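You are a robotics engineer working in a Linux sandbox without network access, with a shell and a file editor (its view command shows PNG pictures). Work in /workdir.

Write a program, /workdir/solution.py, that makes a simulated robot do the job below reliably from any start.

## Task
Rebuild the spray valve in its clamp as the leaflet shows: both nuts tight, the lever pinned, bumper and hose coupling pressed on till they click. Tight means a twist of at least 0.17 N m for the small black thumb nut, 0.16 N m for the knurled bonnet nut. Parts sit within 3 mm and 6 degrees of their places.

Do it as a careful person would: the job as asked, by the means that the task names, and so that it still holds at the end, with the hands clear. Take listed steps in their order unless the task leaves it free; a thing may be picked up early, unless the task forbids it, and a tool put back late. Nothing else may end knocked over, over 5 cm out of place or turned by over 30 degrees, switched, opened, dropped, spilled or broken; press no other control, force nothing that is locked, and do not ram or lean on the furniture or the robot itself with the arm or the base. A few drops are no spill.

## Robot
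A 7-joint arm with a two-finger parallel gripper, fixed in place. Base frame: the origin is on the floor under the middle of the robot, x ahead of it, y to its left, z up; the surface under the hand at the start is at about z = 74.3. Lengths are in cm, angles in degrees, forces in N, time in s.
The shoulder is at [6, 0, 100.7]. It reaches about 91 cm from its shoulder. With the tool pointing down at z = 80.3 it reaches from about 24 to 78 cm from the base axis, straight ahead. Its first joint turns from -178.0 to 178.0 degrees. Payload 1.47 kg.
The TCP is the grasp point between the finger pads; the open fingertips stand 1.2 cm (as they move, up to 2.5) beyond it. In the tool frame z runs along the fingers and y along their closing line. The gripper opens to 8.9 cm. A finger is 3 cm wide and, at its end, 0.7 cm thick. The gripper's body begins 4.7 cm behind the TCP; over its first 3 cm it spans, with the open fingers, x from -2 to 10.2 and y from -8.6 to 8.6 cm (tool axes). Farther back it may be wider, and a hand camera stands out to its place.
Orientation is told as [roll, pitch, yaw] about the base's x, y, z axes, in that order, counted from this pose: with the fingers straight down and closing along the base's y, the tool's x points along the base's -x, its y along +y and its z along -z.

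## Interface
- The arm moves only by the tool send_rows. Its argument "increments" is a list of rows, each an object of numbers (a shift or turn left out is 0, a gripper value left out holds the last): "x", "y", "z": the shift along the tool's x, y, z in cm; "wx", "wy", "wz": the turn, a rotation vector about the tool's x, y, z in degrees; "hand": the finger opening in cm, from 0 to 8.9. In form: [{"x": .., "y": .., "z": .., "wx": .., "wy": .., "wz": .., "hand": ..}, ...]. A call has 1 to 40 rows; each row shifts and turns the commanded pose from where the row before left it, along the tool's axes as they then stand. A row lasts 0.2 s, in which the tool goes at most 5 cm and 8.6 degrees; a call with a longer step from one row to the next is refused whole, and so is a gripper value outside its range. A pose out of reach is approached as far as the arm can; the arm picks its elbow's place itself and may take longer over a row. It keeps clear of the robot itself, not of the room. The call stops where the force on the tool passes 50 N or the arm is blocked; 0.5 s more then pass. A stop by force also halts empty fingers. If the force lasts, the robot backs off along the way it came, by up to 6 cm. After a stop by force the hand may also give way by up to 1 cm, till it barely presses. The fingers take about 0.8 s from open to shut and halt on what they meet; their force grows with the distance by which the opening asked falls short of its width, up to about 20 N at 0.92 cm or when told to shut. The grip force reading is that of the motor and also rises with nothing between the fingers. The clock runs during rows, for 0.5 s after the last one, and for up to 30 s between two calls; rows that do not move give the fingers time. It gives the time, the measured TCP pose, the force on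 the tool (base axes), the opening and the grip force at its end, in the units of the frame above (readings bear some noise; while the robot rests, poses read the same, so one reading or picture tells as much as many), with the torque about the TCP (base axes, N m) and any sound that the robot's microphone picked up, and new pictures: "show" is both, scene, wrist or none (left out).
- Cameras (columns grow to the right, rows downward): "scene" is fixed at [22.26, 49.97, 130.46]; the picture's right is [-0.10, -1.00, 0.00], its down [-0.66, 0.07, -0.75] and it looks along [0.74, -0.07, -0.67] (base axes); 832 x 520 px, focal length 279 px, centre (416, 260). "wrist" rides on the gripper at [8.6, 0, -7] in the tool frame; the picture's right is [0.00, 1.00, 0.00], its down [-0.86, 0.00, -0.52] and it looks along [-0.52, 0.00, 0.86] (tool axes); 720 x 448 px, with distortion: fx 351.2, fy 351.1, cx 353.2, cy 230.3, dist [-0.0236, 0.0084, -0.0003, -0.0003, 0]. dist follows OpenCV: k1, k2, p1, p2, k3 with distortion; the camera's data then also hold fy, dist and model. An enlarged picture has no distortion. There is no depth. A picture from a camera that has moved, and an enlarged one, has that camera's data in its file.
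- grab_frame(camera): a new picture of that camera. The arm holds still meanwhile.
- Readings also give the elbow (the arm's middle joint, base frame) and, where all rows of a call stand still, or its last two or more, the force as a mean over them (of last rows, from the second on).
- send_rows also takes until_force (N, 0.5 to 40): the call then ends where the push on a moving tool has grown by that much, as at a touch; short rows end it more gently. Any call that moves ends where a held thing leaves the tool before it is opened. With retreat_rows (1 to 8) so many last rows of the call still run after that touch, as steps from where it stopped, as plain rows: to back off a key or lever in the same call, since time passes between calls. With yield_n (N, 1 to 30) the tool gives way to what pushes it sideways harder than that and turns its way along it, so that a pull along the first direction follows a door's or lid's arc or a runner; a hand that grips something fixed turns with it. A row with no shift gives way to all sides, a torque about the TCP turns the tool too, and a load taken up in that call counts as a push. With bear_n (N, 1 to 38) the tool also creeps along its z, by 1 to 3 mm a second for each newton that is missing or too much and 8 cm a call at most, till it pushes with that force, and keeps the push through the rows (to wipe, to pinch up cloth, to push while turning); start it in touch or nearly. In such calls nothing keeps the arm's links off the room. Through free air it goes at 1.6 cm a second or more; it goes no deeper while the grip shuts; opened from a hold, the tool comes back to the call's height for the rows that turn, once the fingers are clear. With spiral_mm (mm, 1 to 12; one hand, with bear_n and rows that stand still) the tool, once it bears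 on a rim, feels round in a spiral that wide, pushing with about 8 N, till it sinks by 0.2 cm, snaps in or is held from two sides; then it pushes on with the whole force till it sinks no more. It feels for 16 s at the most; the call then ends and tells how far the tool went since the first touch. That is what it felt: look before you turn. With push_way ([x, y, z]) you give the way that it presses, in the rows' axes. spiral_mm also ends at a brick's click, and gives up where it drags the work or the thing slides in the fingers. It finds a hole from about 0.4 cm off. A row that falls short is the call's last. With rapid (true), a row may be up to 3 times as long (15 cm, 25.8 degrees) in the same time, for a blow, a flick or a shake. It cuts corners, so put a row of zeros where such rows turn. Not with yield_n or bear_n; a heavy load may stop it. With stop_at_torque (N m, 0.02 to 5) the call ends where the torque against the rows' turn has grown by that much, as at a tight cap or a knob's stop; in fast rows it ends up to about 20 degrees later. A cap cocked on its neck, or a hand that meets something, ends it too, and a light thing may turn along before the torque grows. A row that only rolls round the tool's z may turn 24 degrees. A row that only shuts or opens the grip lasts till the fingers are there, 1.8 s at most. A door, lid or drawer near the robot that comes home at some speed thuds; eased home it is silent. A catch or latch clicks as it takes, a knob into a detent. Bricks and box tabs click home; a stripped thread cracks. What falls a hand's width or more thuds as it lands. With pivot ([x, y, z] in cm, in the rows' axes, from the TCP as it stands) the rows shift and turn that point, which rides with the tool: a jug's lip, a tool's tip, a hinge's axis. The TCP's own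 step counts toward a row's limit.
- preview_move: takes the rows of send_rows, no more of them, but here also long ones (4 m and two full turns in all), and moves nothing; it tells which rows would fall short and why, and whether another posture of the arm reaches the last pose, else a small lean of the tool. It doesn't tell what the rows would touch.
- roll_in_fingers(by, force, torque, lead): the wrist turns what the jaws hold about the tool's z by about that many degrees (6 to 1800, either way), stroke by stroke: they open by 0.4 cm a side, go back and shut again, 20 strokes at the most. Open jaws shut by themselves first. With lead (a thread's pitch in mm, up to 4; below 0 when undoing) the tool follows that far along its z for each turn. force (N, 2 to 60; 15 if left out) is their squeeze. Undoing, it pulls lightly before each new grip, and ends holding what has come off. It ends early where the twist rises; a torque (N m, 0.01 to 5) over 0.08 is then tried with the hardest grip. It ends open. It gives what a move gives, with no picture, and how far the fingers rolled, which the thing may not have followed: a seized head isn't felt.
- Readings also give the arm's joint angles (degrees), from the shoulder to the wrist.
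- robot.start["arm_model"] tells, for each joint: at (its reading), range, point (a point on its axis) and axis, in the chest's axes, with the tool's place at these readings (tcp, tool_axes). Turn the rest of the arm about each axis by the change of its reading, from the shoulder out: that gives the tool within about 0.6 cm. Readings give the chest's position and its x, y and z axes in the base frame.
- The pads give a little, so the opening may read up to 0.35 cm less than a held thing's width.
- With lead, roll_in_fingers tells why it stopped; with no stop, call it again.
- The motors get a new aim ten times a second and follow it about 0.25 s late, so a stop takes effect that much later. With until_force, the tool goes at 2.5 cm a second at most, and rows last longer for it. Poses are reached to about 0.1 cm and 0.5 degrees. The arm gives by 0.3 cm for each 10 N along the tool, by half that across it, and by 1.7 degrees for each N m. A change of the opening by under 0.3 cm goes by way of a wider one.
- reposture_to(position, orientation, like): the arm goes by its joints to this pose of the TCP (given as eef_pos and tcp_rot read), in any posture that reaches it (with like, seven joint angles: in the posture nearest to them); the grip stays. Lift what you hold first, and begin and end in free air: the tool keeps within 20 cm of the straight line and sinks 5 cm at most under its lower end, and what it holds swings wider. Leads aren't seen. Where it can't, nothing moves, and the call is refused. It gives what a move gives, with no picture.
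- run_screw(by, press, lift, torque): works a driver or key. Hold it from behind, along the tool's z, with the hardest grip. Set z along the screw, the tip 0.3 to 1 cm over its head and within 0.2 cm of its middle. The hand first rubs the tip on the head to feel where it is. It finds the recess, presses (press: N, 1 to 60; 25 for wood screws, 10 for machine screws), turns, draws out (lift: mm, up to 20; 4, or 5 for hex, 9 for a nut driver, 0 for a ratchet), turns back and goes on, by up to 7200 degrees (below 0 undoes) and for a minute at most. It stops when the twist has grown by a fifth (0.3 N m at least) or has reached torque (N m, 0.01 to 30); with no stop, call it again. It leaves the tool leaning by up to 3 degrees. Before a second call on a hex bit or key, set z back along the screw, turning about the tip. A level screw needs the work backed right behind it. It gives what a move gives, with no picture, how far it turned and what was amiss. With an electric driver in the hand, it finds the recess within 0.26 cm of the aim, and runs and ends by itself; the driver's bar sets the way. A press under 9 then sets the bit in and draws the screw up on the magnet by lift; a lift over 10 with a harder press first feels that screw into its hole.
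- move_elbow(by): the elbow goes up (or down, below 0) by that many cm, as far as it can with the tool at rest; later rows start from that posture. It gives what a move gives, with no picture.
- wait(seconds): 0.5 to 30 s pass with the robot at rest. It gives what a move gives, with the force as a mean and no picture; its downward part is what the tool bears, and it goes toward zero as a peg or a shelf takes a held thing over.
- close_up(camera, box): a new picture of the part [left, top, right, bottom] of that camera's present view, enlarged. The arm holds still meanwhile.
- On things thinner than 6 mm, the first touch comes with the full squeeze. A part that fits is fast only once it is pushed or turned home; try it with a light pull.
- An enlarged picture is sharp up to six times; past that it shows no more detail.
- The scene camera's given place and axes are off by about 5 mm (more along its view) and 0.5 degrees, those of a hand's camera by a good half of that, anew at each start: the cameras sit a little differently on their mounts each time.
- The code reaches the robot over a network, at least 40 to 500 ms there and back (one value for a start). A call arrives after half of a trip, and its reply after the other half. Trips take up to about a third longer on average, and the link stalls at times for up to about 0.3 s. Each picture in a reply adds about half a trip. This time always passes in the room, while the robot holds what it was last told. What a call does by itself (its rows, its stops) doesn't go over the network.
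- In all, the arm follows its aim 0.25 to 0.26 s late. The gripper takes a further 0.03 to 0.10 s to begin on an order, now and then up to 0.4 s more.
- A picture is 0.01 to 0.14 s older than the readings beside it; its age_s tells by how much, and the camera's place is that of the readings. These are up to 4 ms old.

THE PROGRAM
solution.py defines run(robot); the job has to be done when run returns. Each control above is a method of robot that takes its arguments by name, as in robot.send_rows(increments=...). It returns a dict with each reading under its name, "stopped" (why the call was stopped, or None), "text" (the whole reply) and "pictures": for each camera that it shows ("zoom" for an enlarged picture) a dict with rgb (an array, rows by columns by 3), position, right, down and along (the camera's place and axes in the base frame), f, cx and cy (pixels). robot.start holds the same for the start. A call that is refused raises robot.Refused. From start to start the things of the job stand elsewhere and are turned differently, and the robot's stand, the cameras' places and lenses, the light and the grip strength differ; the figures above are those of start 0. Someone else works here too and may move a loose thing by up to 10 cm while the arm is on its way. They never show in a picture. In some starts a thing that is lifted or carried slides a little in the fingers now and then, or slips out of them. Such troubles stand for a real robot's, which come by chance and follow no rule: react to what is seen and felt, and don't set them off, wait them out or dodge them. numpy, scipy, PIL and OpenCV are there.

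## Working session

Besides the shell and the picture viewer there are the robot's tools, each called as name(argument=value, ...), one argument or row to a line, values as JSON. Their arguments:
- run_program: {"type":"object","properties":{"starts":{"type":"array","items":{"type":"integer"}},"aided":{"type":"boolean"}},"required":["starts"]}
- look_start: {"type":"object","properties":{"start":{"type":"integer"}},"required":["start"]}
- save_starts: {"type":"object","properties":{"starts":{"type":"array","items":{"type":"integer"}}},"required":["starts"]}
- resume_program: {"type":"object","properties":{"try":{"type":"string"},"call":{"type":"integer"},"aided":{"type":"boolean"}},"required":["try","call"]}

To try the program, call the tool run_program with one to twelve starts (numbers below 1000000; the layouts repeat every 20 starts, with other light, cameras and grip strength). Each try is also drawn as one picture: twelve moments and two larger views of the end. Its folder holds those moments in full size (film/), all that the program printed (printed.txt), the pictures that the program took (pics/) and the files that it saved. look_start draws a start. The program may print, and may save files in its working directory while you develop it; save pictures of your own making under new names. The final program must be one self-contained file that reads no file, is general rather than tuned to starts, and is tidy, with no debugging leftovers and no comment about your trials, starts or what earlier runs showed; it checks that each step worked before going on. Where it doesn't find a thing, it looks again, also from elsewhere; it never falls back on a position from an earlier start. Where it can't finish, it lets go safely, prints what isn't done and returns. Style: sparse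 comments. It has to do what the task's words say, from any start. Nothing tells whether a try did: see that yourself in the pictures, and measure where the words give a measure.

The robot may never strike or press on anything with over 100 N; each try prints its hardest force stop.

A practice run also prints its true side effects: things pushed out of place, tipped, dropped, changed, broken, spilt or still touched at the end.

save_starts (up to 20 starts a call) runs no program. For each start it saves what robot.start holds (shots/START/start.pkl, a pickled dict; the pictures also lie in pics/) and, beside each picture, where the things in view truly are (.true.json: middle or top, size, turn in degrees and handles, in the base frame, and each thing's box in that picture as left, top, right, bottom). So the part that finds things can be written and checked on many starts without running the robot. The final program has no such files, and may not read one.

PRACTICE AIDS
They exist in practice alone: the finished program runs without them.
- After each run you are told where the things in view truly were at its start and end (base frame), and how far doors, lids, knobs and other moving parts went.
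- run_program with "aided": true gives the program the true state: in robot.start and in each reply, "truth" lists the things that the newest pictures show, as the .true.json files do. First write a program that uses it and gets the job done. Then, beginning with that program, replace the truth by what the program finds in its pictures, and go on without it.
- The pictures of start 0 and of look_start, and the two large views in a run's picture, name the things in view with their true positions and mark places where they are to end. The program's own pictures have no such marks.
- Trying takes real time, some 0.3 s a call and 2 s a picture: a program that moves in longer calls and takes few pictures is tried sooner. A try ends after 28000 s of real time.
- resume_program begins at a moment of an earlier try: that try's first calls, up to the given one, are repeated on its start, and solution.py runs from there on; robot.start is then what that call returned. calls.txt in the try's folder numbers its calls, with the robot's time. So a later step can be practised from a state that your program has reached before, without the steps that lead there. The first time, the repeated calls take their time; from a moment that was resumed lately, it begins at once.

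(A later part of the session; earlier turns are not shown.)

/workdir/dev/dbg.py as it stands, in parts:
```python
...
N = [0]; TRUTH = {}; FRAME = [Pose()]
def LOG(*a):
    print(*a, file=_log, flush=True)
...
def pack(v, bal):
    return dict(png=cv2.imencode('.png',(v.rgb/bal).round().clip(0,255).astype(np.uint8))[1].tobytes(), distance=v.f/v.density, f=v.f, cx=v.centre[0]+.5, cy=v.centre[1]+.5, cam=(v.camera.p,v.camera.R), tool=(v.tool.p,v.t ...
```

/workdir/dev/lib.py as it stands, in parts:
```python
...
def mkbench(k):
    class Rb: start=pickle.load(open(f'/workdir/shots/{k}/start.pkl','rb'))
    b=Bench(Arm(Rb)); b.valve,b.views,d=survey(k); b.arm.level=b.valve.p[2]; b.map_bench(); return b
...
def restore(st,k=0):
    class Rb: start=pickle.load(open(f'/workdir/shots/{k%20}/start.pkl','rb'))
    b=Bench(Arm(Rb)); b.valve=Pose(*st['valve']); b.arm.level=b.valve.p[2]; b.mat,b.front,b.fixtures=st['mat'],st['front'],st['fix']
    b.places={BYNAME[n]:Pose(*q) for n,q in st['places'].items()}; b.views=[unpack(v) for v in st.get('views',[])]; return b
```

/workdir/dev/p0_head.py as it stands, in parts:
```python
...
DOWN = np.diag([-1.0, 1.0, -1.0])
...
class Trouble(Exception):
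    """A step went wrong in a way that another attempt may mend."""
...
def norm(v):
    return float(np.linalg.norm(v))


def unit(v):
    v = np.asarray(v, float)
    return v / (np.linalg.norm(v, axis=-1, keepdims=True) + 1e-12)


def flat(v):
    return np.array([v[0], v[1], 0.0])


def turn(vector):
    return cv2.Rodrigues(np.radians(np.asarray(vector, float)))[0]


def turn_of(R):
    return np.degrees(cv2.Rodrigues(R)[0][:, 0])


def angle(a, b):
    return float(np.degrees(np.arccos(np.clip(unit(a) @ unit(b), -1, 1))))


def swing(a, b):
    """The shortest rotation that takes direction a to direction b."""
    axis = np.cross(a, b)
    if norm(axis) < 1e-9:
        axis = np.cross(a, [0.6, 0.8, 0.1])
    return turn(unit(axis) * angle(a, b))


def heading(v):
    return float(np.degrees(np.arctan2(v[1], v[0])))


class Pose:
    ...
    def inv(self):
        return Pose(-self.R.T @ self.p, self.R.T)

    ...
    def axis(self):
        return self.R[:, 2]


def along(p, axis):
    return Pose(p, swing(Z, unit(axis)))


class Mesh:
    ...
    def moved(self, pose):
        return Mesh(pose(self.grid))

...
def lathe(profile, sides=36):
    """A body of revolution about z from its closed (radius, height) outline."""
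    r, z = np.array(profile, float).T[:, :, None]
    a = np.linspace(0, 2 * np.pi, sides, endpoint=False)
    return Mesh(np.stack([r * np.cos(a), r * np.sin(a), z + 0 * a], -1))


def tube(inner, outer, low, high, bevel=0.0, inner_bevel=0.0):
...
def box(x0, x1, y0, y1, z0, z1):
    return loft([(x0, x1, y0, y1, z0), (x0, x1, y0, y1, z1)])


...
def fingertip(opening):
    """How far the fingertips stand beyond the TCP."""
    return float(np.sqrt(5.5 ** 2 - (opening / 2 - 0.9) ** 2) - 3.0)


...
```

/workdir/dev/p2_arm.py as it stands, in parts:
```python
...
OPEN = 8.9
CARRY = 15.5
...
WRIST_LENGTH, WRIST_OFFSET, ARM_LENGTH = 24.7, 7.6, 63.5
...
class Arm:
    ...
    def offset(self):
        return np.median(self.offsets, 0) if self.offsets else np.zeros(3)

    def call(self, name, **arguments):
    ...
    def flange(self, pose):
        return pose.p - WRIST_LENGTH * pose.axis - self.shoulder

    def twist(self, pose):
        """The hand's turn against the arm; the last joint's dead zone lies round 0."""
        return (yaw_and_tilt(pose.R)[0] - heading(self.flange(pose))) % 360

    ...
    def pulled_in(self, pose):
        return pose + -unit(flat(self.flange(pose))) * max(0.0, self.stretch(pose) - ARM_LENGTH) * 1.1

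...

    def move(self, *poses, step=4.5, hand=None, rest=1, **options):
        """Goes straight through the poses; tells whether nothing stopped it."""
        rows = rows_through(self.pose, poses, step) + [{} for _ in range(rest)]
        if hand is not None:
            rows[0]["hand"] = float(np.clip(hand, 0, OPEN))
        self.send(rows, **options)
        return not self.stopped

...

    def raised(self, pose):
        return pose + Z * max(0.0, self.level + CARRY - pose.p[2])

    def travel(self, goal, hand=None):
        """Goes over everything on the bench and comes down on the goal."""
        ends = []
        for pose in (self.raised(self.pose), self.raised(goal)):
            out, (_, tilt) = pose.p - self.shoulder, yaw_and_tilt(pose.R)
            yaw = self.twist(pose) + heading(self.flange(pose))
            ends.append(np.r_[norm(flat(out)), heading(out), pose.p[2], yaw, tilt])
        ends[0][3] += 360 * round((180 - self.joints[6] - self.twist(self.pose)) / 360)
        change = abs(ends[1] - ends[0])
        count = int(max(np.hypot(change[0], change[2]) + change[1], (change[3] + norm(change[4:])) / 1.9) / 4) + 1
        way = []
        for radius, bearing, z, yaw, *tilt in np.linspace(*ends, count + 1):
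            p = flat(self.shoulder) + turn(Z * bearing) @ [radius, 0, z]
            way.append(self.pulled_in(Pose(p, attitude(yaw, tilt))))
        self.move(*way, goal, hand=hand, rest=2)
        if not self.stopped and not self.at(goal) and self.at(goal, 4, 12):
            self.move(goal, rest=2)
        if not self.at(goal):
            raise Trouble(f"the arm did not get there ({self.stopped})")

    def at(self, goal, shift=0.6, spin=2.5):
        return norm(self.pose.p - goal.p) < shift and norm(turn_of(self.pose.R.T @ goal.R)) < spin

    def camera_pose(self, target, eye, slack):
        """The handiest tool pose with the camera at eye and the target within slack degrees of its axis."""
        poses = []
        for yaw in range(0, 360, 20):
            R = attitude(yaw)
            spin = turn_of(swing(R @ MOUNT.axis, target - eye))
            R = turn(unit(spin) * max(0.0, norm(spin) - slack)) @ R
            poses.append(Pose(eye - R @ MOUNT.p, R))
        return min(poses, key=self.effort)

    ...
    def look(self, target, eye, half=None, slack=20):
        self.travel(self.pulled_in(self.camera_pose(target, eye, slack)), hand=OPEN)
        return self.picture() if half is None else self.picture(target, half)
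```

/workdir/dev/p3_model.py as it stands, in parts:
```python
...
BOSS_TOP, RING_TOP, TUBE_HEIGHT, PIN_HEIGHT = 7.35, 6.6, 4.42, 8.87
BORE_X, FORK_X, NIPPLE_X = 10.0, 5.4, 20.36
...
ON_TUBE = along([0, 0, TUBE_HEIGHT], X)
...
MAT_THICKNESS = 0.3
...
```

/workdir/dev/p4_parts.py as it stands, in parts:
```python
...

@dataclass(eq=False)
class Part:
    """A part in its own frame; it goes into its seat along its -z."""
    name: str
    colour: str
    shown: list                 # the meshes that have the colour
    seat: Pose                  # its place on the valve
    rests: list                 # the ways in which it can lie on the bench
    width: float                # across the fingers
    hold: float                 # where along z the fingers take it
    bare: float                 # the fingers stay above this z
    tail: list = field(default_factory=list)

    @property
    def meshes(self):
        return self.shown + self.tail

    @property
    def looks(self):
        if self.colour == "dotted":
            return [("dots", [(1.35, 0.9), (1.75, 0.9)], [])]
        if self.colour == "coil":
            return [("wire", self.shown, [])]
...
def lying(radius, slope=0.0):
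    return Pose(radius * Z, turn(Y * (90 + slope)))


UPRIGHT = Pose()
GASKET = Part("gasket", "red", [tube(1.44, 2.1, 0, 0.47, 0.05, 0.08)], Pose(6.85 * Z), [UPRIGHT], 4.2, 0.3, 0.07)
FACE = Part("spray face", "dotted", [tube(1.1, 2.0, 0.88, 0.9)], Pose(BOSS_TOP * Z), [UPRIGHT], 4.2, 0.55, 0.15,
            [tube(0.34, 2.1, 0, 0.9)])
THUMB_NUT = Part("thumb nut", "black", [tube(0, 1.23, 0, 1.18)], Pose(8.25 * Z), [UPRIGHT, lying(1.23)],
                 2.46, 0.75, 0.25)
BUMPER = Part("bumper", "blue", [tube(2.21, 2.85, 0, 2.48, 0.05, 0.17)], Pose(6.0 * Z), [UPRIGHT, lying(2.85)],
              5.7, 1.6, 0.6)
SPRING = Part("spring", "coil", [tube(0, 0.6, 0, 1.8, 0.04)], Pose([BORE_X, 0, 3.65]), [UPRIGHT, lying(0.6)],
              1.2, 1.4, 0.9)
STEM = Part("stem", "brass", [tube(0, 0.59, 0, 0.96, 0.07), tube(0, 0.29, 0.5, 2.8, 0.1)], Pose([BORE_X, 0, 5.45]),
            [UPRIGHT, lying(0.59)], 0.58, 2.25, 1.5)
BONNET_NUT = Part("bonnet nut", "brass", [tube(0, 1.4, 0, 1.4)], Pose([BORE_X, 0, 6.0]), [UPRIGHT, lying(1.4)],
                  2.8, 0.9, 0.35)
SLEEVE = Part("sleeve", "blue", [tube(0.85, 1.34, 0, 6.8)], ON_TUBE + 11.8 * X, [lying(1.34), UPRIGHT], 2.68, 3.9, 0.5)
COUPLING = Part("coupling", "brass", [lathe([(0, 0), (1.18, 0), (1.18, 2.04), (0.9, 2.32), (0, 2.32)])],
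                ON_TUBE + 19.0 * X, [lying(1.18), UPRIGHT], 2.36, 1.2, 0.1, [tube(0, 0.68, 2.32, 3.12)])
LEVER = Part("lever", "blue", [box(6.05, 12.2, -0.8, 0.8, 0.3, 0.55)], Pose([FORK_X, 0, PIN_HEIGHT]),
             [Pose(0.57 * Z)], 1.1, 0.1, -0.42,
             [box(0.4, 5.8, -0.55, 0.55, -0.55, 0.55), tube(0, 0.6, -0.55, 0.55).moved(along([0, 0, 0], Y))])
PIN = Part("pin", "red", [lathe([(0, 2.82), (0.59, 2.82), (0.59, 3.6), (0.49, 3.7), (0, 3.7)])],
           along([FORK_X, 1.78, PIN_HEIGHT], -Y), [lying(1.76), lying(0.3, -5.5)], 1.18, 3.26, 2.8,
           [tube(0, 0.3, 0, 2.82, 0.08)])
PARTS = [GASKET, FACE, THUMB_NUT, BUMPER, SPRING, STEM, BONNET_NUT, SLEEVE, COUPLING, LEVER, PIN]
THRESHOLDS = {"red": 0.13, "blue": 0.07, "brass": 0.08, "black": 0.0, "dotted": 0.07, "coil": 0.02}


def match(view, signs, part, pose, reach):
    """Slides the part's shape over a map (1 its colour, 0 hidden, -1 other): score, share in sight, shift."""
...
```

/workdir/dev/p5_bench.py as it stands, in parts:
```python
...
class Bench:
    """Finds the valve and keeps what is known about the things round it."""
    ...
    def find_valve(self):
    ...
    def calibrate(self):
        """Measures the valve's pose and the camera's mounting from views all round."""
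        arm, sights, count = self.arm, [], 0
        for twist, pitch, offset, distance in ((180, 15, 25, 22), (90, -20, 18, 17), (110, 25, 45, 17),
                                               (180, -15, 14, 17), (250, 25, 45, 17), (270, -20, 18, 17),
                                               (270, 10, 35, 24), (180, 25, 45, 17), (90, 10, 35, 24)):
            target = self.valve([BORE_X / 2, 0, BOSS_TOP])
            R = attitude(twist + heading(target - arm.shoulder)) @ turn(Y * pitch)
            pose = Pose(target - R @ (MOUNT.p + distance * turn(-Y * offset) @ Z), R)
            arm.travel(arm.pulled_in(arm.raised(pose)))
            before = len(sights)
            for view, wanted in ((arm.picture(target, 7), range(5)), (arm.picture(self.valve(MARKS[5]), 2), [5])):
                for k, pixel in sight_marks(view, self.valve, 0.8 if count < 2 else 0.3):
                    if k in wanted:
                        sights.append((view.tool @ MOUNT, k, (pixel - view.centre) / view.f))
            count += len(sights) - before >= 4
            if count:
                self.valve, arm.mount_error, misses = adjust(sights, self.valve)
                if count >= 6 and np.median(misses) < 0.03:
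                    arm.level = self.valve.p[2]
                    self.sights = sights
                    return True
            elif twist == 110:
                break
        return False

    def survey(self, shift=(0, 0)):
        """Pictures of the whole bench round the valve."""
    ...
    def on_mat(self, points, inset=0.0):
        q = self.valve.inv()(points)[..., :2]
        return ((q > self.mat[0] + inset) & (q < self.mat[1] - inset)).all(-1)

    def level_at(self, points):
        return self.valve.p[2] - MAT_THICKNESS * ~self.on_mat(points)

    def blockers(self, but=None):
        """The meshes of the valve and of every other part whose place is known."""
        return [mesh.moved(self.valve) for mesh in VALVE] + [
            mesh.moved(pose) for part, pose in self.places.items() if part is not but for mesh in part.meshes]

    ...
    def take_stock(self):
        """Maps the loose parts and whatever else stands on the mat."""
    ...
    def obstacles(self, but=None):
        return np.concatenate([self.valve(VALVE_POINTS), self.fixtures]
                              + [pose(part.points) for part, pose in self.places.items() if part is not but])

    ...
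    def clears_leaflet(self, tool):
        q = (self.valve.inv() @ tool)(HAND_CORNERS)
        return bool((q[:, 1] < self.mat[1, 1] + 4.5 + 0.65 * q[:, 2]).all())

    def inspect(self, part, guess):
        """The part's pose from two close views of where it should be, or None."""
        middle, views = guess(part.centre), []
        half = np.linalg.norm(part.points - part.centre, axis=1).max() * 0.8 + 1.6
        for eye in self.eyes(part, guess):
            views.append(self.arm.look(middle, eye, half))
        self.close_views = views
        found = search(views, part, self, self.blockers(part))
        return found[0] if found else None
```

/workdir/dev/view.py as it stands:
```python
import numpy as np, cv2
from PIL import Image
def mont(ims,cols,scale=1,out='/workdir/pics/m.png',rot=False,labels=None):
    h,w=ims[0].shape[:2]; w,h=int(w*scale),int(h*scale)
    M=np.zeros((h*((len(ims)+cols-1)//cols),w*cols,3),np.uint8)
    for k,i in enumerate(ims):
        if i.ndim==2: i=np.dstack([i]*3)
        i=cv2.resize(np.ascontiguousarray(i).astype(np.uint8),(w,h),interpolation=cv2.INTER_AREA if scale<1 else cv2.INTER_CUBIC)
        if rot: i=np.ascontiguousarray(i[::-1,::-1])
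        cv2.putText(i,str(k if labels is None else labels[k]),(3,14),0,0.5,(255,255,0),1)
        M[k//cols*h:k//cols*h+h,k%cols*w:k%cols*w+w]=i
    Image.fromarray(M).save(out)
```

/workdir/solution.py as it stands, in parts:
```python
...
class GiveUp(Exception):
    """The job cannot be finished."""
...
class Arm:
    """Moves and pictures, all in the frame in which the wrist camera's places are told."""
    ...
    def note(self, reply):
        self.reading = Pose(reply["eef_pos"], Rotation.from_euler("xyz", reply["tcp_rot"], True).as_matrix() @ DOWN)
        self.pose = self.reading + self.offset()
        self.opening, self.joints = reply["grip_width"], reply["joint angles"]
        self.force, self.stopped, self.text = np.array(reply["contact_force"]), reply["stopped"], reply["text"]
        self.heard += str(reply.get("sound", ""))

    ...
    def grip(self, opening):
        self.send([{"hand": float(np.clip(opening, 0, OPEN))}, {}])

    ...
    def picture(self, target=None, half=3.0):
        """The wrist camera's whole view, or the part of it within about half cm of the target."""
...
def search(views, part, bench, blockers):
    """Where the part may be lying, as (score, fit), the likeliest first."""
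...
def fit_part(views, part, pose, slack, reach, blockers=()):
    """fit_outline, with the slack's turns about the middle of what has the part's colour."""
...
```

```bash
cd /workdir/dev; python3 - <<'EOF'
import re
s=open('p2_arm.py').read()
a=s.index("    def raised(self, pose):"); b=s.index("    def camera_pose(")
new='''    def raised(self, pose):
        """The pose drawn back along the fingers till the hand can swing over everything on the bench."""
        lack = self.level + CARRY + WRIST_LENGTH - self.shoulder[2] - self.flange(pose)[2]
        return self.pulled_in(pose + pose.axis * max(0.0, lack) / min(pose.axis[2], -0.5))

    def reposture(self, pose):
        like = [heading(self.flange(pose)), self.joints[1], 0, self.joints[3], 0, 70, 180 - self.twist(pose)]
        self.call("reposture_to", position=(pose.p - self.offset()).tolist(), like=like,
                  orientation=Rotation.from_matrix(pose.R @ DOWN).as_euler("xyz", True).tolist())

    def rise(self):
        if not self.at(self.raised(self.pose)):
            self.move(self.raised(self.pose), rest=0)

    def travel(self, goal, hand=None):
        """Goes over everything on the bench and comes down on the goal."""
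        self.rise()
        self.reposture(self.raised(goal))
        if not self.stopped and (not self.at(goal) or hand is not None and abs(hand - self.opening) > 0.2):
            self.move(goal, hand=hand, rest=2)
        if self.stopped or not self.at(goal):
            raise Trouble(f"the arm did not get there ({self.stopped})")

    def at(self, goal, shift=0.6, spin=2.5):
        return norm(self.pose.p - goal.p) < shift and norm(turn_of(self.pose.R.T @ goal.R)) < spin

    def settle(self, goal, way, tolerance=0.025):
        """Works against the joints' friction till the tool is on the line through the goal."""
        for _ in range(6):
            miss = goal.p - self.pose.p
            if norm(np.cross(miss, way)) < tolerance and self.at(goal, 0.12, 0.6):
                return
            self.move(goal)

'''
s=s[:a]+new+s[b:]
s=s.replace('''self.travel(self.pulled_in(self.camera_pose(target, eye, slack)), hand=OPEN)''','''self.travel(self.pulled_in(self.camera_pose(target, eye, slack)), hand=OPEN)''')
s=s.replace("def move(self, *poses, step=4.5,","def move(self, *poses, step=3.0,")
open('p2_arm.py','w').write(s)
s=open('p5_bench.py').read()
s=s.replace("arm.travel(arm.pulled_in(arm.raised(pose)))","arm.travel(arm.pulled_in(pose + Z * max(0.0, arm.level + CARRY - pose.p[2])))")
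open('p5_bench.py','w').write(s)

s=open('p4_parts.py').read()
a=s.index("@dataclass(eq=False)"); b=s.index("    @property\n    def meshes")
s=s[:a]+'''@dataclass(eq=False)
class Part:
    """A part in its own frame; it goes into its seat along its -z."""
    name: str
    colour: str
    shown: list                 # the meshes that have the colour
    seat: Pose                  # its place on the valve
    entry: float                # how far short of the seat it first meets the valve
    rests: list                 # the ways in which it can lie on the bench
    width: float                # across the fingers
    hold: tuple                 # the stretch of z that the fingers may take
    bare: float                 # the fingers stay above this z
    tail: list = field(default_factory=list)
    drop: float = 0.0           # how far short of the seat it is let go
    cradle: float = 0.08        # the fingers stay this far over the bench
    reversible: bool = False

'''+s[b:]
a=s.index("UPRIGHT = Pose()"); b=s.index("PARTS = [")
s=s[:a]+'''UPRIGHT = Pose()
GASKET = Part("gasket", "red", [tube(1.44, 2.1, 0, 0.47, 0.05, 0.08)], Pose(6.85 * Z), 0.5,
              [UPRIGHT], 4.2, (0.05, 0.42), 0.07)
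FACE = Part("spray face", "dotted", [tube(1.1, 2.0, 0.88, 0.9)], Pose(BOSS_TOP * Z), 1.85,
            [UPRIGHT], 4.2, (0, 0.9), 0.15, [tube(0.34, 2.1, 0, 0.9)])
THUMB_NUT = Part("thumb nut", "black", [tube(0, 1.23, 0, 1.18)], Pose(8.25 * Z), 0.95,
                 [UPRIGHT, lying(1.23)], 2.46, (0, 1.18), 0.3, reversible=True)
BUMPER = Part("bumper", "blue", [tube(2.21, 2.85, 0, 2.48, 0.05, 0.17)], Pose(6.0 * Z), 2.25,
              [UPRIGHT, lying(2.85)], 5.7, (0, 2.48), 0.7, reversible=True)
SPRING = Part("spring", "coil", [tube(0, 0.6, 0, 1.8, 0.04)], Pose([BORE_X, 0, 3.65]), 2.95,
              [UPRIGHT, lying(0.6)], 1.2, (0, 1.8), 0.9, drop=2.2, reversible=True)
STEM = Part("stem", "brass", [tube(0, 0.59, 0, 0.96, 0.07), tube(0, 0.29, 0.5, 2.8, 0.1)], Pose([BORE_X, 0, 5.45]), 1.15,
            [UPRIGHT, lying(0.59)], 0.58, (1.0, 2.7), 1.5)
BONNET_NUT = Part("bonnet nut", "brass", [tube(0, 1.4, 0, 1.4)], Pose([BORE_X, 0, 6.0]), 1.1,
                  [UPRIGHT, lying(1.4)], 2.8, (0, 1.4), 0.55)
SLEEVE = Part("sleeve", "blue", [tube(0.85, 1.34, 0, 6.8)], ON_TUBE + 11.8 * X, 8.56,
              [lying(1.34), UPRIGHT], 2.68, (1.9, 4.9), 0.5, cradle=0.95, reversible=True)
COUPLING = Part("coupling", "brass", [lathe([(0, 0), (1.18, 0), (1.18, 2.04), (0.9, 2.32), (0, 2.32)])],
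                ON_TUBE + 19.0 * X, 1.36, [lying(1.18), UPRIGHT], 2.36, (0, 2.04), 0.1,
                [tube(0, 0.68, 2.32, 3.12)], cradle=0.7)
EYE = -3.8 * X
LEVER = Part("lever", "blue", [box(2.25, 8.4, -0.8, 0.8, 0.3, 0.55)], Pose([FORK_X, 0, PIN_HEIGHT]) + -EYE, 1.4,
             [Pose(0.57 * Z)], 1.1, (-0.55, 0.55), -0.42,
             [box(-3.4, 2.0, -0.55, 0.55, -0.55, 0.55), tube(0, 0.6, -0.55, 0.55).moved(along(EYE, Y))])
PIN = Part("pin", "red", [lathe([(0, 2.82), (0.59, 2.82), (0.59, 3.6), (0.49, 3.7), (0, 3.7)])],
           along([FORK_X, 1.78, PIN_HEIGHT], -Y), 2.82, [lying(1.76), lying(0.3, -5.5)], 1.18, (2.82, 3.6), 2.9,
           [tube(0, 0.3, 0, 2.82, 0.08)])
'''+s[b:]
open('p4_parts.py','w').write(s)
EOF
cat > p6_grasp.py <<'EOF'
# ---------------------------------------------------------------- choosing a grasp

SPOTS = np.stack(np.meshgrid(np.arange(-26, 27) * 0.08, [0.0], np.arange(-2.0, 0.6, 0.04)), -1).reshape(-1, 3)


@dataclass
class Plan:
    cost: float
    start: Pose                 # the part where it lies, turned so that the fingers close along its y
    grasp: Pose                 # the tool in that frame
    goal: Pose                  # the part where it is to go, turned likewise
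    opening: float


def hand_blocks(width, opening):
    """Boxes (x0, x1, y0, y1, z1) round the hand, mirrored in y and endless behind; the pads come first."""
    tip, inner, outer = fingertip(width), width / 2, opening / 2
    return np.array([(-1.5, 1.5, inner, outer + 0.72, tip), (-1.5, 1.5, inner, outer + 1.4, tip - 2),
                     (-1.75, 1.75, inner, outer + 2, tip - 3.3), (-2, 2, -1, 5.3 + 0.9 * outer, tip - 4.8),
                     (-2, 3.7, -1, 5.2, -4.2), (3, 10.8, -1, 4.6, -6), (-5.7, 0, -1, 1.8, -7), (-5, 5, -1, 5, -11)])


def clearance(tool, blocks, points):
    x, y, z = tool.inv()(points).T[:, :, None]
    x0, x1, y0, y1, z1 = blocks.T
    y = abs(y)
    return float(np.maximum(np.maximum(np.maximum(x0 - x, x - x1), np.maximum(y0 - y, y - y1)), z - z1).min(initial=9))


def pad_corners(width):
    tip = fingertip(width)
    return np.array([(a * x, b * (width / 2 + y), tip - z) for a in (-1, 1) for b in (-1, 1) for y in (0, 0.72)
                     for x, z in ((1.2, 0), (1.5, 0.3), (1.5, 2))])


def pad_spots(part, R):
    """Places of the tool, turned by R in the part's frame, at which the pads hold it, the best first."""
    middle, length = np.mean(part.hold), np.ptp(part.hold)
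    x, _, z = (SPOTS[:, None] + np.linspace(-0.5, 0.5, 15)[:, None] * length * R[2]).T
    margin = np.minimum(np.minimum(1.5 - abs(x), -z), np.minimum((1.2 - abs(x) - z) / 1.41, 2.5 + z))
    overlap = np.clip(margin / 0.35, 0, 1).mean(0)
    places = middle * Z - (SPOTS + fingertip(part.width) * Z) @ R.T
    costs = -2 * np.log(overlap + 1e-6) + 0.3 * abs(SPOTS[:, 0]) - 0.2 * SPOTS[:, 2]
    fine = (overlap * length > 0.1) & (places[:, 2] + (pad_corners(part.width) @ R[2]).min() > part.bare - 0.02)
    order = np.argsort(costs[fine])
    return places[fine][order], costs[fine][order]


def rolled(part, pose):
    return [pose @ Pose(R=turn(Z * roll)) for roll in range(0, 360, 360 if part is LEVER else 10)]


def flipped(part, pose):
    return pose @ Pose(2 * part.centre, turn(180 * Y))


class Planner:
    def __init__(self, bench, part):
        self.bench, self.arm, self.part = bench, bench.arm, part
        self.points = bench.obstacles(part)

    def near(self, pose):
        points = self.points[np.linalg.norm(self.points - pose.p, axis=1) < 20]
        return points[np.unique(np.round(points / 0.3), axis=0, return_index=True)[1]]

    def reach_cost(self, tool):
        strain, tilt = self.arm.strain(tool), angle(tool.axis, -Z)
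        if strain > 1 or tilt > 58 or not self.bench.clears_leaflet(tool):
            return np.inf
        return 4 * strain ** 2 + tilt / 20

    def room_cost(self, tool, blocks, points):
        corners = np.array([(x, side * y1, z1) for x0, x1, _, y1, z1 in blocks[-7:] for x in (x0, x1) for side in (-1, 1)])
        room = min(clearance(tool, blocks, points), tool(corners)[:, 2].min() - self.arm.level - 0.2)
        return np.inf if room < -0.1 else 3 * max(0.0, 1 - room / 0.8) ** 2 + 6 * max(0.0, 1 - room / 0.2)

    def pick_options(self, starts, R, points):
        part, corners = self.part, pad_corners(self.part.width) @ R.T
        places, costs = pad_spots(part, R)
        for start in starts if len(places) else []:
            if angle(start.R @ R[:, 2], -Z) > 58:
                continue
            tips = start(corners + places[0])
            lowest = (tips[:, 2] - self.bench.level_at(tips, -0.2)).min() + (places - places[0]) @ start.R[2]
            k = np.argmax(lowest > part.cradle - 0.02)
            grasp = Pose(places[k], R)
            cost = costs[k] + self.reach_cost(start @ grasp)
            if lowest[k] > part.cradle - 0.02 and cost < np.inf:
                for gap, price in ((1.4, 0), (0.8, 0.6)):
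                    room = self.room_cost(start @ grasp, hand_blocks(part.width, part.width + gap), points)
                    yield Plan(cost + room + price, start, grasp, start, part.width + gap)
                    if room == 0:
                        break

    def best(self, pose, goals, leans, way):
        """The cheapest plan that takes the part from its pose to one of the goals, or None."""
        part, plans = self.part, []
        starts = rolled(part, pose) + (rolled(part, flipped(part, pose)) if part.reversible else [])
        here, there = self.near(pose), self.near(goals[0])
        if part.cradle > 0.1 or part is PIN:
            here = here[(cKDTree(pose(part.points)).query(here)[0] > 2.0) | (here[:, 2] > self.arm.level + 3)]
        blocks = hand_blocks(part.width, part.width + 0.9)[1:]
        for R in [turn(Z * back) @ DOWN @ turn(Y * lean) for lean in leans for back in (0, 180)[:1 + (part is LEVER)]]:
            if min(angle(goal.R @ R[:, 2], -Z) for goal in goals) > 58:
                continue
            plan = min(self.pick_options(starts, R, here), key=lambda plan: plan.cost, default=None)
            for goal in goals if plan and plan.cost < np.inf else []:
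                tools = [goal @ (plan.grasp + short * Z) for short in way]
                cost = plan.cost + max(self.reach_cost(tool) for tool in tools)
                if cost < min([np.inf] + [other.cost for other in plans]):
                    cost += max(self.room_cost(tool, blocks, there) for tool in tools)
                    plans.append(Plan(cost, plan.start, plan.grasp, goal, plan.opening))
        return min((plan for plan in plans if plan.cost < np.inf), key=lambda plan: plan.cost, default=None)

    def to_seat(self, pose):
        part = self.part
        leans = [0] if part in (THUMB_NUT, BONNET_NUT) else range(-135, 136, 5)
        return self.best(pose, rolled(part, self.bench.valve @ part.seat), leans, (part.drop, part.entry + 0.5))
EOF
python3 - <<'EOF'
s=open('/workdir/dev/p5_bench.py').read()
s=s.replace('''    def level_at(self, points):
        return self.valve.p[2] - MAT_THICKNESS * ~self.on_mat(points)''','''    def level_at(self, points, inset=0.0):
        return self.valve.p[2] - MAT_THICKNESS * ~self.on_mat(points, inset)''')
open('/workdir/dev/p5_bench.py','w').write(s)
EOF
cat > t4.py <<'EOF'
from lib import *
import time,os
from multiprocessing import Pool
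cv2.setNumThreads(1)
def state(k):
    f=f'/workdir/dev/st/{k}.pkl'
    if not os.path.exists(f):
        b=mkbench(k); b.take_stock()
        pickle.dump(dict(valve=(b.valve.p,b.valve.R),mat=b.mat,front=b.front,fix=b.fixtures,places={p.name:(q.p,q.R) for p,q in b.places.items()}),open(f,'wb'))
    return restore(pickle.load(open(f,'rb')),k)
def run(k):
    b=state(k); out=[]
    for part in PARTS:
        if part not in b.places: out.append('none'); continue
        t=time.time(); pose=b.places[part]
        if part is not GASKET:
            ax=pose.axis if abs(pose.axis[2])<.5 else Z
            pose=Pose(pose.p,swing(pose.axis,unit(flat(ax)) if ax is not Z else Z)@pose.R)
        p=Planner(b,part).to_seat(pose)
        if p is None: out.append(part.name[:6]+' X')
        else:
            a,g=p.start@p.grasp,p.goal@p.grasp
            out.append(f'{p.cost:.1f}'+(f'({part.name[:6]} {angle(a.axis,-Z):.0f}/{angle(g.axis,-Z):.0f})' if angle(a.axis,-Z)+angle(g.axis,-Z)>8 or p.cost>5 else ''))
        b.places[part]=b.valve@part.seat; b.seated.append(part)
    return f'{k}: '+' '.join(out)+f' t{time.time()-t:.1f}'
if __name__=='__main__':
    os.makedirs('st',exist_ok=True)
    print('\n'.join(Pool(2).map(run,range(20))))
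EOF
OPENBLAS_NUM_THREADS=1 timeout 560 python3 t4.py
```

```text
0: gasket X 1.3 3.9 1.0 1.8 2.5(stem 10/10) bonnet X 0.8 1.7 0.9 1.9(pin 10/0) t2.0
1: gasket X 1.4 3.4 1.0 6.5(spring 40/40) 1.1 1.5 0.7 2.1 0.8 2.1(pin 10/0) t1.3
2: 2.5(gasket 17/0) 2.6(spray  5/5) 1.2 2.3(bumper 10/10) 4.7(spring 5/5) 1.8(stem 5/5) 1.5 1.0 1.0 0.8 1.7 t1.4
3: 3.1 2.3(spray  5/5) 3.3 1.0 1.8 1.8(stem 5/5) bonnet X 1.0 1.4 3.8(lever 25/25) 1.5 t1.6
4: 2.1 1.0 1.2 2.9 2.2 1.1 3.3 1.8(sleeve 0/10) 1.7(coupli 0/10) 3.6 1.3 t0.9
5: 3.3 0.9 1.2 1.8(bumper 5/5) 1.8 2.2 4.6 1.0 3.3 0.7 none t0.1
6: 4.2(gasket 5/5) 1.0 thumb  X 1.0 1.8 1.6 bonnet X 0.7 1.0 lever X none t0.2
7: 2.0 1.3 1.6 2.2(bumper 10/10) 2.5(spring 5/5) 1.4 1.5 0.5 1.0 2.3(lever 10/10) 1.4 t1.2
8: 2.4 3.3(spray  15/15) 1.1 1.0 2.3 stem X 1.6 1.0(sleeve 0/10) 1.9(coupli 0/10) 2.1 1.3 t1.8
9: 2.4(gasket 5/5) 2.3(spray  10/10) 5.3(thumb  0/0) 1.0 7.2(spring 50/50) 2.7(stem 10/10) 1.5 1.9(sleeve 0/10) 1.5(coupli 0/10) lever X 1.3 t1.2
10: 4.5(gasket 10/10) 1.1 4.7 1.0 1.8 1.1 1.9 0.7 1.2 6.9(lever 35/35) 1.4 t1.3
11: 3.9(gasket 14/15) 2.6(spray  10/10) 2.1 1.4 2.7(spring 5/5) 2.3(stem 5/5) bonnet X 0.6 2.6 1.2 1.9(pin 10/0) t1.6
12: 2.2 1.8(spray  5/5) 2.2 4.4(bumper 25/25) 2.3 7.4(stem 55/55) 3.0 1.2(sleeve 0/10) 1.5(coupli 0/10) lever X 1.3 t1.7
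13: 2.9 0.9 3.1 1.9(bumper 5/5) spring X 2.8(stem 10/10) 2.5 2.0(sleeve 5/11) 1.5(coupli 0/10) 8.0(lever 45/45) 1.3 t2.1
14: 3.6 5.2(spray  5/5) 1.6 2.0(bumper 5/5) 2.5(spring 5/5) 1.1 1.7 1.5(sleeve 0/10) 1.5(coupli 0/10) lever X 1.3 t1.4
15: 3.1(gasket 8/15) 1.9(spray  5/5) 1.3 2.5(bumper 5/5) 1.8 1.1 3.1 0.5 1.4 0.8 1.4 t1.5
16: 3.3 1.2 thumb  X 1.0 6.8(spring 5/5) 1.1 2.1 1.0 1.4 2.1(lever 10/10) 1.7 t2.1
17: 1.9 2.2(spray  5/5) 2.0 1.1 1.8 3.2(stem 15/15) 1.5 0.7 1.0 2.4 1.3 t1.3
18: 6.1(gasket 1/0) 2.4(spray  10/10) 2.6 2.2(bumper 10/10) 1.8 stem X 4.4 0.5 1.5 0.8 1.8(pin 10/0) t1.3
19: 4.5(gasket 13/30) 2.7(spray  10/10) 1.2 2.2(bumper 10/10) 1.8 14.7(stem 10/10) 2.7 0.8 1.0 2.2 1.3 t1.5
```

```bash
cd /workdir/dev; python3 - <<'EOF'
s=open('p5_bench.py').read()
a=s.index("        self.close_views = views")
s=s[:a]+'''        self.close_views = views
        for score, fit in search(views, part, self, self.blockers(part))[:1]:
            if score > 0.45:
                return self.laid_flat(views, part, fit)
        return None

    def laid_flat(self, views, part, fit):
        """The fit with the part flat on the bench, unless the views speak against that."""
        rest = min(part.rests, key=lambda rest: abs(rest.axis[2] - fit.pose.axis[2]) + abs(
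            self.level_at(fit.pose.p) + rest.p[2] - fit.pose.p[2]))
        middle, R = fit.pose(part.centre), swing(fit.pose.R @ rest.R[2], Z) @ fit.pose.R
        middle[2] = self.level_at(middle) + rest(part.centre)[2]
        upward = R[2] ** 2
        slack = np.r_[0.3 - 0.28 * upward, 8 * upward * [1, 1, part is LEVER]]
        level = fit_part(views, part, Pose(middle - R @ part.centre, R), slack, 0.3, self.blockers(part))
        return level if level.quality > fit.quality - 0.08 else fit
'''
open('p5_bench.py','w').write(s)
EOF
cat > p7_job.py <<'EOF'
# ---------------------------------------------------------------- the job

class Job:
    def __init__(self, robot):
        self.arm = Arm(robot)
        self.bench = Bench(self.arm)
        self.part = self.held = None

    def locate(self, part):
        bench = self.bench
        for shift in ((0, 0), (4, 3), (-4, -3)):
            fit = bench.inspect(part, bench.places[part]) if part in bench.places else None
            if fit:
                bench.places[part] = fit.pose
                return fit.pose
            bench.survey(shift)
        raise GiveUp(f"the {part.name} was not found")

    def pick(self, part, plan):
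        arm, bench = self.arm, self.bench
        tool = plan.start @ plan.grasp
        height = fingertip(plan.opening) - (tool.inv() @ plan.start)(part.points)[:, 2].min()
        arm.travel(tool + -tool.axis * (height + 1.0), hand=plan.opening)
        view = arm.picture(plan.start(part.centre), part.radius + 1.2)
        fit = fit_part([view], part, plan.start, [0.2] * 3 + [0] * 3, 0.3, bench.blockers(part))
        NOTE('pre', part, view, fit, plan.start)
        arm.move(tool + -tool.axis * 0.3, until_force=5)
        if not arm.stopped:
            arm.settle(tool + -tool.axis * 0.3, tool.axis, 0.05)
            arm.move(tool, until_force=5, step=0.15)
        if not arm.at(tool, 0.25):
            raise Trouble(f"the fingers met something near the {part.name}")
        arm.grip(0)
        if not -0.5 < arm.opening - part.width < 0.15:
            raise Trouble(f"the fingers did not close on the {part.name}")
        self.part, self.held = part, arm.pose.inv() @ plan.start
        self.held = Pose(self.held.p * [1, 0, 1], plan.grasp.R.T)
        del bench.places[part]
        if part is PIN:
            arm.move(arm.pose + plan.start.axis * 3.3, step=0.5)
        arm.move(arm.pose + -arm.pose.axis * 3, step=1)

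    def measure(self):
        arm, part = self.arm, self.part
        pose = arm.pose @ self.held
        view = arm.picture(pose(part.centre), part.radius + 0.8)
        fit = fit_part([view], part, view.tool @ self.held, [0.3, 0.03, 0.15, 0.5, 5, 0.5], 0.3)
        NOTE('held', part, view, fit, view.tool @ self.held)
        return view.tool.inv() @ fit.pose

    def tool_at(self, goal, short):
        return goal @ (self.held.inv() + short * Z)

    def short_of(self, goal):
        return float((goal.inv() @ self.arm.pose @ self.held).p[2])
EOF
cat >> dbg.py <<'EOF'
NOTES=[]
def NOTE(tag, part, view, fit, guess):
    d=guess.inv()@fit.pose
    LOG('  ',tag,part.name,'q%.2f L%.1f'%(fit.quality,fit.length),d.p,turn_of(d.R).round(1))
    with open('notes.pkl','ab') as f: pickle.dump(dict(tag=tag,n=N[0],part=part.name,view=pack(view,BAL[0].balance),fit=(fit.pose.p,fit.pose.R),guess=(guess.p,guess.R),truth=dict(TRUTH),valve=(FRAME[0].p,FRAME[0].R)),f)
BAL=[None]
def save_state(job,tag):
    b,a=job.bench,job.arm
    pickle.dump(dict(n=N[0],valve=(b.valve.p,b.valve.R),mat=b.mat,front=b.front,fix=b.fixtures.astype(np.float32),places={p.name:(q.p,q.R) for p,q in b.places.items()},
        seated=[p.name for p in b.seated],he=a.mount_error,bal=a.balance,off=a.offset(),shoulder=a.shoulder,part=job.part and job.part.name,held=job.held and (job.held.p,job.held.R)),open(f'state_{N[0]}_{tag}.pkl','wb'))
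STATE=None
def begin(robot):
    if STATE is None:
        job=Job(robot); BAL[0]=job.arm; job.bench.find_valve(); FRAME[0]=job.bench.valve; job.bench.survey(); return job
    import base64,zlib
    st=pickle.loads(zlib.decompress(base64.b64decode(STATE))); by={p.name:p for p in PARTS}
    robot.start.setdefault('arm_model',dict(point=[[6.,0,0]]))
    job=Job(robot); b,a=job.bench,job.arm; BAL[0]=a
    b.valve=FRAME[0]=Pose(*st['valve']); a.level=b.valve.p[2]; b.mat,b.front,b.fixtures=st['mat'],st['front'],st['fix'].astype(float)
    b.places={by[n]:Pose(*q) for n,q in st['places'].items()}; b.seated=[by[n] for n in st['seated']]
    a.mount_error,a.balance,a.offsets,a.shoulder=st['he'],st['bal'],[st['off']],st['shoulder']; a.note(robot.start); N[0]=st['n']
    if st['part']: job.part,job.held=by[st['part']],Pose(*st['held'])
    return job
def TR(part):
    t=TRUTH.get(dict(zip(PARTS,['face gasket','spray face','small black thumb nut','rubber bumper','valve spring','valve stem','knurled bonnet nut','grip sleeve','hose coupling','squeeze lever','pivot pin']))[part])
    return t and (FRAME[0].inv()(t['centre']).round(2).tolist(),{k:v for k,v in t.items() if k not in('name','centre','size','box','yaw','foot_top_z')})
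EOF
cat > mk.sh <<'EOF'
#!/bin/bash
# mk.sh script [state.pkl]
cd /workdir/dev; cat p[0-9]_*.py dbg.py $1 > ../solution.py
if [ -n "$2" ]; then python3 -c "
import base64,zlib,sys
print('STATE=%r'%base64.b64encode(zlib.compress(open('$2','rb').read())).decode())" >> ../solution.py; fi
python3 -c "import ast;ast.parse(open('../solution.py').read())"
EOF
cat > d4.py <<'EOF'
def run(robot):
    job=begin(robot); arm,b=job.arm,job.bench
    for part in PARTS[:3]:
        if part in b.seated: continue
        save_state(job,part.name.replace(' ','')); LOG('==',part.name)
        pose=job.locate(part); LOG('located',b.valve.inv()(pose(part.centre)),angle(pose.axis,Z),TR(part))
        plan=Planner(b,part).to_seat(pose)
        job.pick(part,plan); job.measure()
        arm.travel(job.tool_at(plan.goal,part.entry+4)); job.held=job.measure() if part is GASKET else job.held
        job.measure()
        save_state(job,'over')
        t=job.tool_at(plan.goal,part.entry+0.3); arm.move(t); arm.settle(t,plan.goal.axis); job.measure()
        arm.move(job.tool_at(plan.goal,-0.3),until_force=4,step=0.2)
        LOG('short',job.short_of(plan.goal)); print(part.name,job.short_of(plan.goal))
        if part is THUMB_NUT:
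            save_state(job,'on')
            for _ in range(3):
                r=arm.call('roll_in_fingers',by=720,lead=1,torque=0.22); LOG(r['text']); arm.picture(b.valve(8*Z),3); LOG(TR(part))
        else: arm.grip(part.width+0.9)
        arm.move(arm.pose+-arm.pose.axis*4); arm.picture(b.valve(8*Z),3); LOG(TR(part))
        job.part=job.held=None; b.places[part]=b.valve@part.seat; b.seated.append(part)
    save_state(job,'end')
EOF
./mk.sh d4.py
```

```text
(no output)
```

run_program(
  starts=[7,17,15],
  aided=true,
)

```text
start 7: the program crashed; ended at 165 s after 123 calls; force stops 0; side effects: none; picture: runs/017_start7/film.png
truly, at the start (base frame, cm): face gasket middle [35.6, 39.2, 75.3], turned -45.0 degrees; spray face middle [52.6, 21.4, 74.7], turned -50.0 degrees; valve spring middle [47.7, 16.8, 74.9], turned 54.0 degrees; valve stem middle [54.2, 7.7, 75.4], turned -164.0 degrees; grip sleeve middle [67.4, 15.1, 75.6], turned 45.0 degrees; squeeze lever middle [75.5, 11.5, 74.6], turned -141.0 degrees; pivot pin middle [58.1, 17.7, 76.1], turned -45.0 degrees; small black thumb nut middle [41.3, 34.1, 74.9], turned -124.0 degrees; rubber bumper middle [57.9, 50.1, 75.5], turned -129.0 degrees; knurled bonnet nut middle [53.1, 29.4, 75.0], turned 24.0 degrees; hose coupling middle [62.9, 9.2, 75.5], turned -135.0 degrees
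truly, at the end (base frame, cm): face gasket middle [52.7, 42.0, 81.6], turned -5.0 degrees; spray face middle [52.6, 42.0, 82.3], turned 166.0 degrees; valve spring middle [47.7, 16.8, 74.9], turned 54.0 degrees; valve stem middle [54.2, 7.7, 75.4], turned -164.0 degrees; grip sleeve middle [67.4, 15.1, 75.6], turned 45.0 degrees; squeeze lever middle [75.5, 11.5, 74.6], turned -141.0 degrees; pivot pin middle [58.1, 17.7, 76.1], turned -45.0 degrees; small black thumb nut middle [41.4, 34.6, 74.9], turned -121.0 degrees; rubber bumper middle [57.9, 50.1, 75.5], turned -129.0 degrees; knurled bonnet nut middle [53.1, 29.4, 75.0], turned 24.0 degrees; hose coupling middle [62.9, 9.2, 75.5], turned -135.0 degrees; spray valve leaflet middle [74.5, 53.9, 87.3], turned -45.0 degrees
gasket 0.2553547262874445
spray face 0.037554194154302056
Traceback (most recent call last):
  File "solution.py", line 1300, in run
    arm.travel(job.tool_at(plan.goal,part.entry+4)); job.held=job.measure() if part is GASKET else job.held
    ~~~~~~~~~~^^^^^^^^^^^^^^^^^^^^^^^^^^^^^^^^^^^^^
  File "solution.py", line 560, in travel
    raise Trouble(f"the arm did not get there ({self.stopped})")
<run_path>.Trouble: the arm did not get there (the held thing left the tool; the commanded pose is now the measured one)

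start 17: the program ran to its end; ended at 328 s after 133 calls; force stops 0; side effects: none; picture: runs/017_start17/film.png
truly, at the start (base frame, cm): face gasket middle [35.6, 39.2, 75.3], turned -45.0 degrees; spray face middle [30.0, 33.4, 74.4], turned -7.0 degrees; grip sleeve middle [67.4, 15.1, 75.6], turned 45.0 degrees; squeeze lever middle [53.7, 24.7, 74.9], turned -109.0 degrees; pivot pin middle [58.1, 17.7, 76.1], turned -45.0 degrees; small black thumb nut middle [47.9, 43.6, 74.9], turned -53.0 degrees; rubber bumper middle [44.5, 37.2, 75.5], turned -124.0 degrees; knurled bonnet nut middle [60.1, 13.6, 75.0], turned -76.0 degrees; hose coupling middle [62.9, 9.2, 75.5], turned -135.0 degrees
truly, at the end (base frame, cm): face gasket middle [52.7, 41.9, 81.5], turned -5.0 degrees; spray face middle [52.7, 42.0, 82.2], turned -68.0 degrees; valve spring middle [44.7, 48.3, 75.2], turned -114.0 degrees; grip sleeve middle [67.4, 15.1, 75.6], turned 45.0 degrees; squeeze lever middle [53.7, 24.7, 74.9], turned -109.0 degrees; pivot pin middle [58.1, 17.7, 76.1], turned -45.0 degrees; small black thumb nut middle [52.6, 42.0, 83.3], turned 129.0 degrees; rubber bumper middle [44.5, 37.2, 75.5], turned -124.0 degrees; knurled bonnet nut middle [60.1, 13.6, 75.0], turned -76.0 degrees; hose coupling middle [62.9, 9.2, 75.5], turned -135.0 degrees; spray valve leaflet middle [77.1, 57.1, 87.3], turned -45.0 degrees
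gasket 0.09710359600697949
spray face 0.03900440447875653
thumb nut 0.5731674187599638

start 15: the program crashed; ended at 139 s after 100 calls; force stops 0; side effects: none; picture: runs/017_start15/film.png
truly, at the start (base frame, cm): face gasket middle [37.1, 40.3, 75.2], turned -43.0 degrees; spray face middle [65.5, 36.4, 74.7], turned 38.0 degrees; valve spring middle [44.8, 48.7, 75.2], turned 149.0 degrees; valve stem middle [42.5, 43.6, 75.7], turned -139.0 degrees; grip sleeve middle [67.4, 15.1, 75.6], turned 45.0 degrees; squeeze lever middle [66.5, 1.5, 74.6], turned -109.0 degrees; pivot pin middle [58.1, 17.7, 76.1], turned -45.0 degrees; small black thumb nut middle [51.2, 26.3, 74.9], turned 135.0 degrees; rubber bumper middle [47.0, 35.9, 75.5], turned -118.0 degrees; knurled bonnet nut middle [43.7, 18.8, 74.7], turned 90.0 degrees; hose coupling middle [62.9, 9.2, 75.5], turned -135.0 degrees
truly, at the end (base frame, cm): face gasket middle [52.6, 42.1, 81.6], turned 66.0 degrees; spray face middle [64.0, 35.8, 75.1], turned 35.0 degrees; valve spring middle [44.8, 48.7, 75.2], turned 149.0 degrees; valve stem middle [42.5, 43.6, 75.7], turned -139.0 degrees; grip sleeve middle [67.4, 15.1, 75.6], turned 45.0 degrees; squeeze lever middle [66.5, 1.5, 74.6], turned -109.0 degrees; pivot pin middle [58.1, 17.7, 76.1], turned -45.0 degrees; small black thumb nut middle [51.2, 26.3, 74.9], turned 135.0 degrees; rubber bumper middle [47.0, 35.9, 75.5], turned -118.0 degrees; knurled bonnet nut middle [43.7, 18.8, 74.7], turned 90.0 degrees; hose coupling middle [62.9, 9.2, 75.5], turned -135.0 degrees; spray valve leaflet middle [78.6, 56.0, 87.3], turned -52.0 degrees
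gasket 0.05076260520428866
Traceback (most recent call last):
  File "solution.py", line 1300, in run
    arm.travel(job.tool_at(plan.goal,part.entry+4)); job.held=job.measure() if part is GASKET else job.held
    ~~~~~~~~~~^^^^^^^^^^^^^^^^^^^^^^^^^^^^^^^^^^^^^
  File "solution.py", line 560, in travel
    raise Trouble(f"the arm did not get there ({self.stopped})")
<run_path>.Trouble: the arm did not get there (the held thing left the tool; the commanded pose is now the measured one)
```

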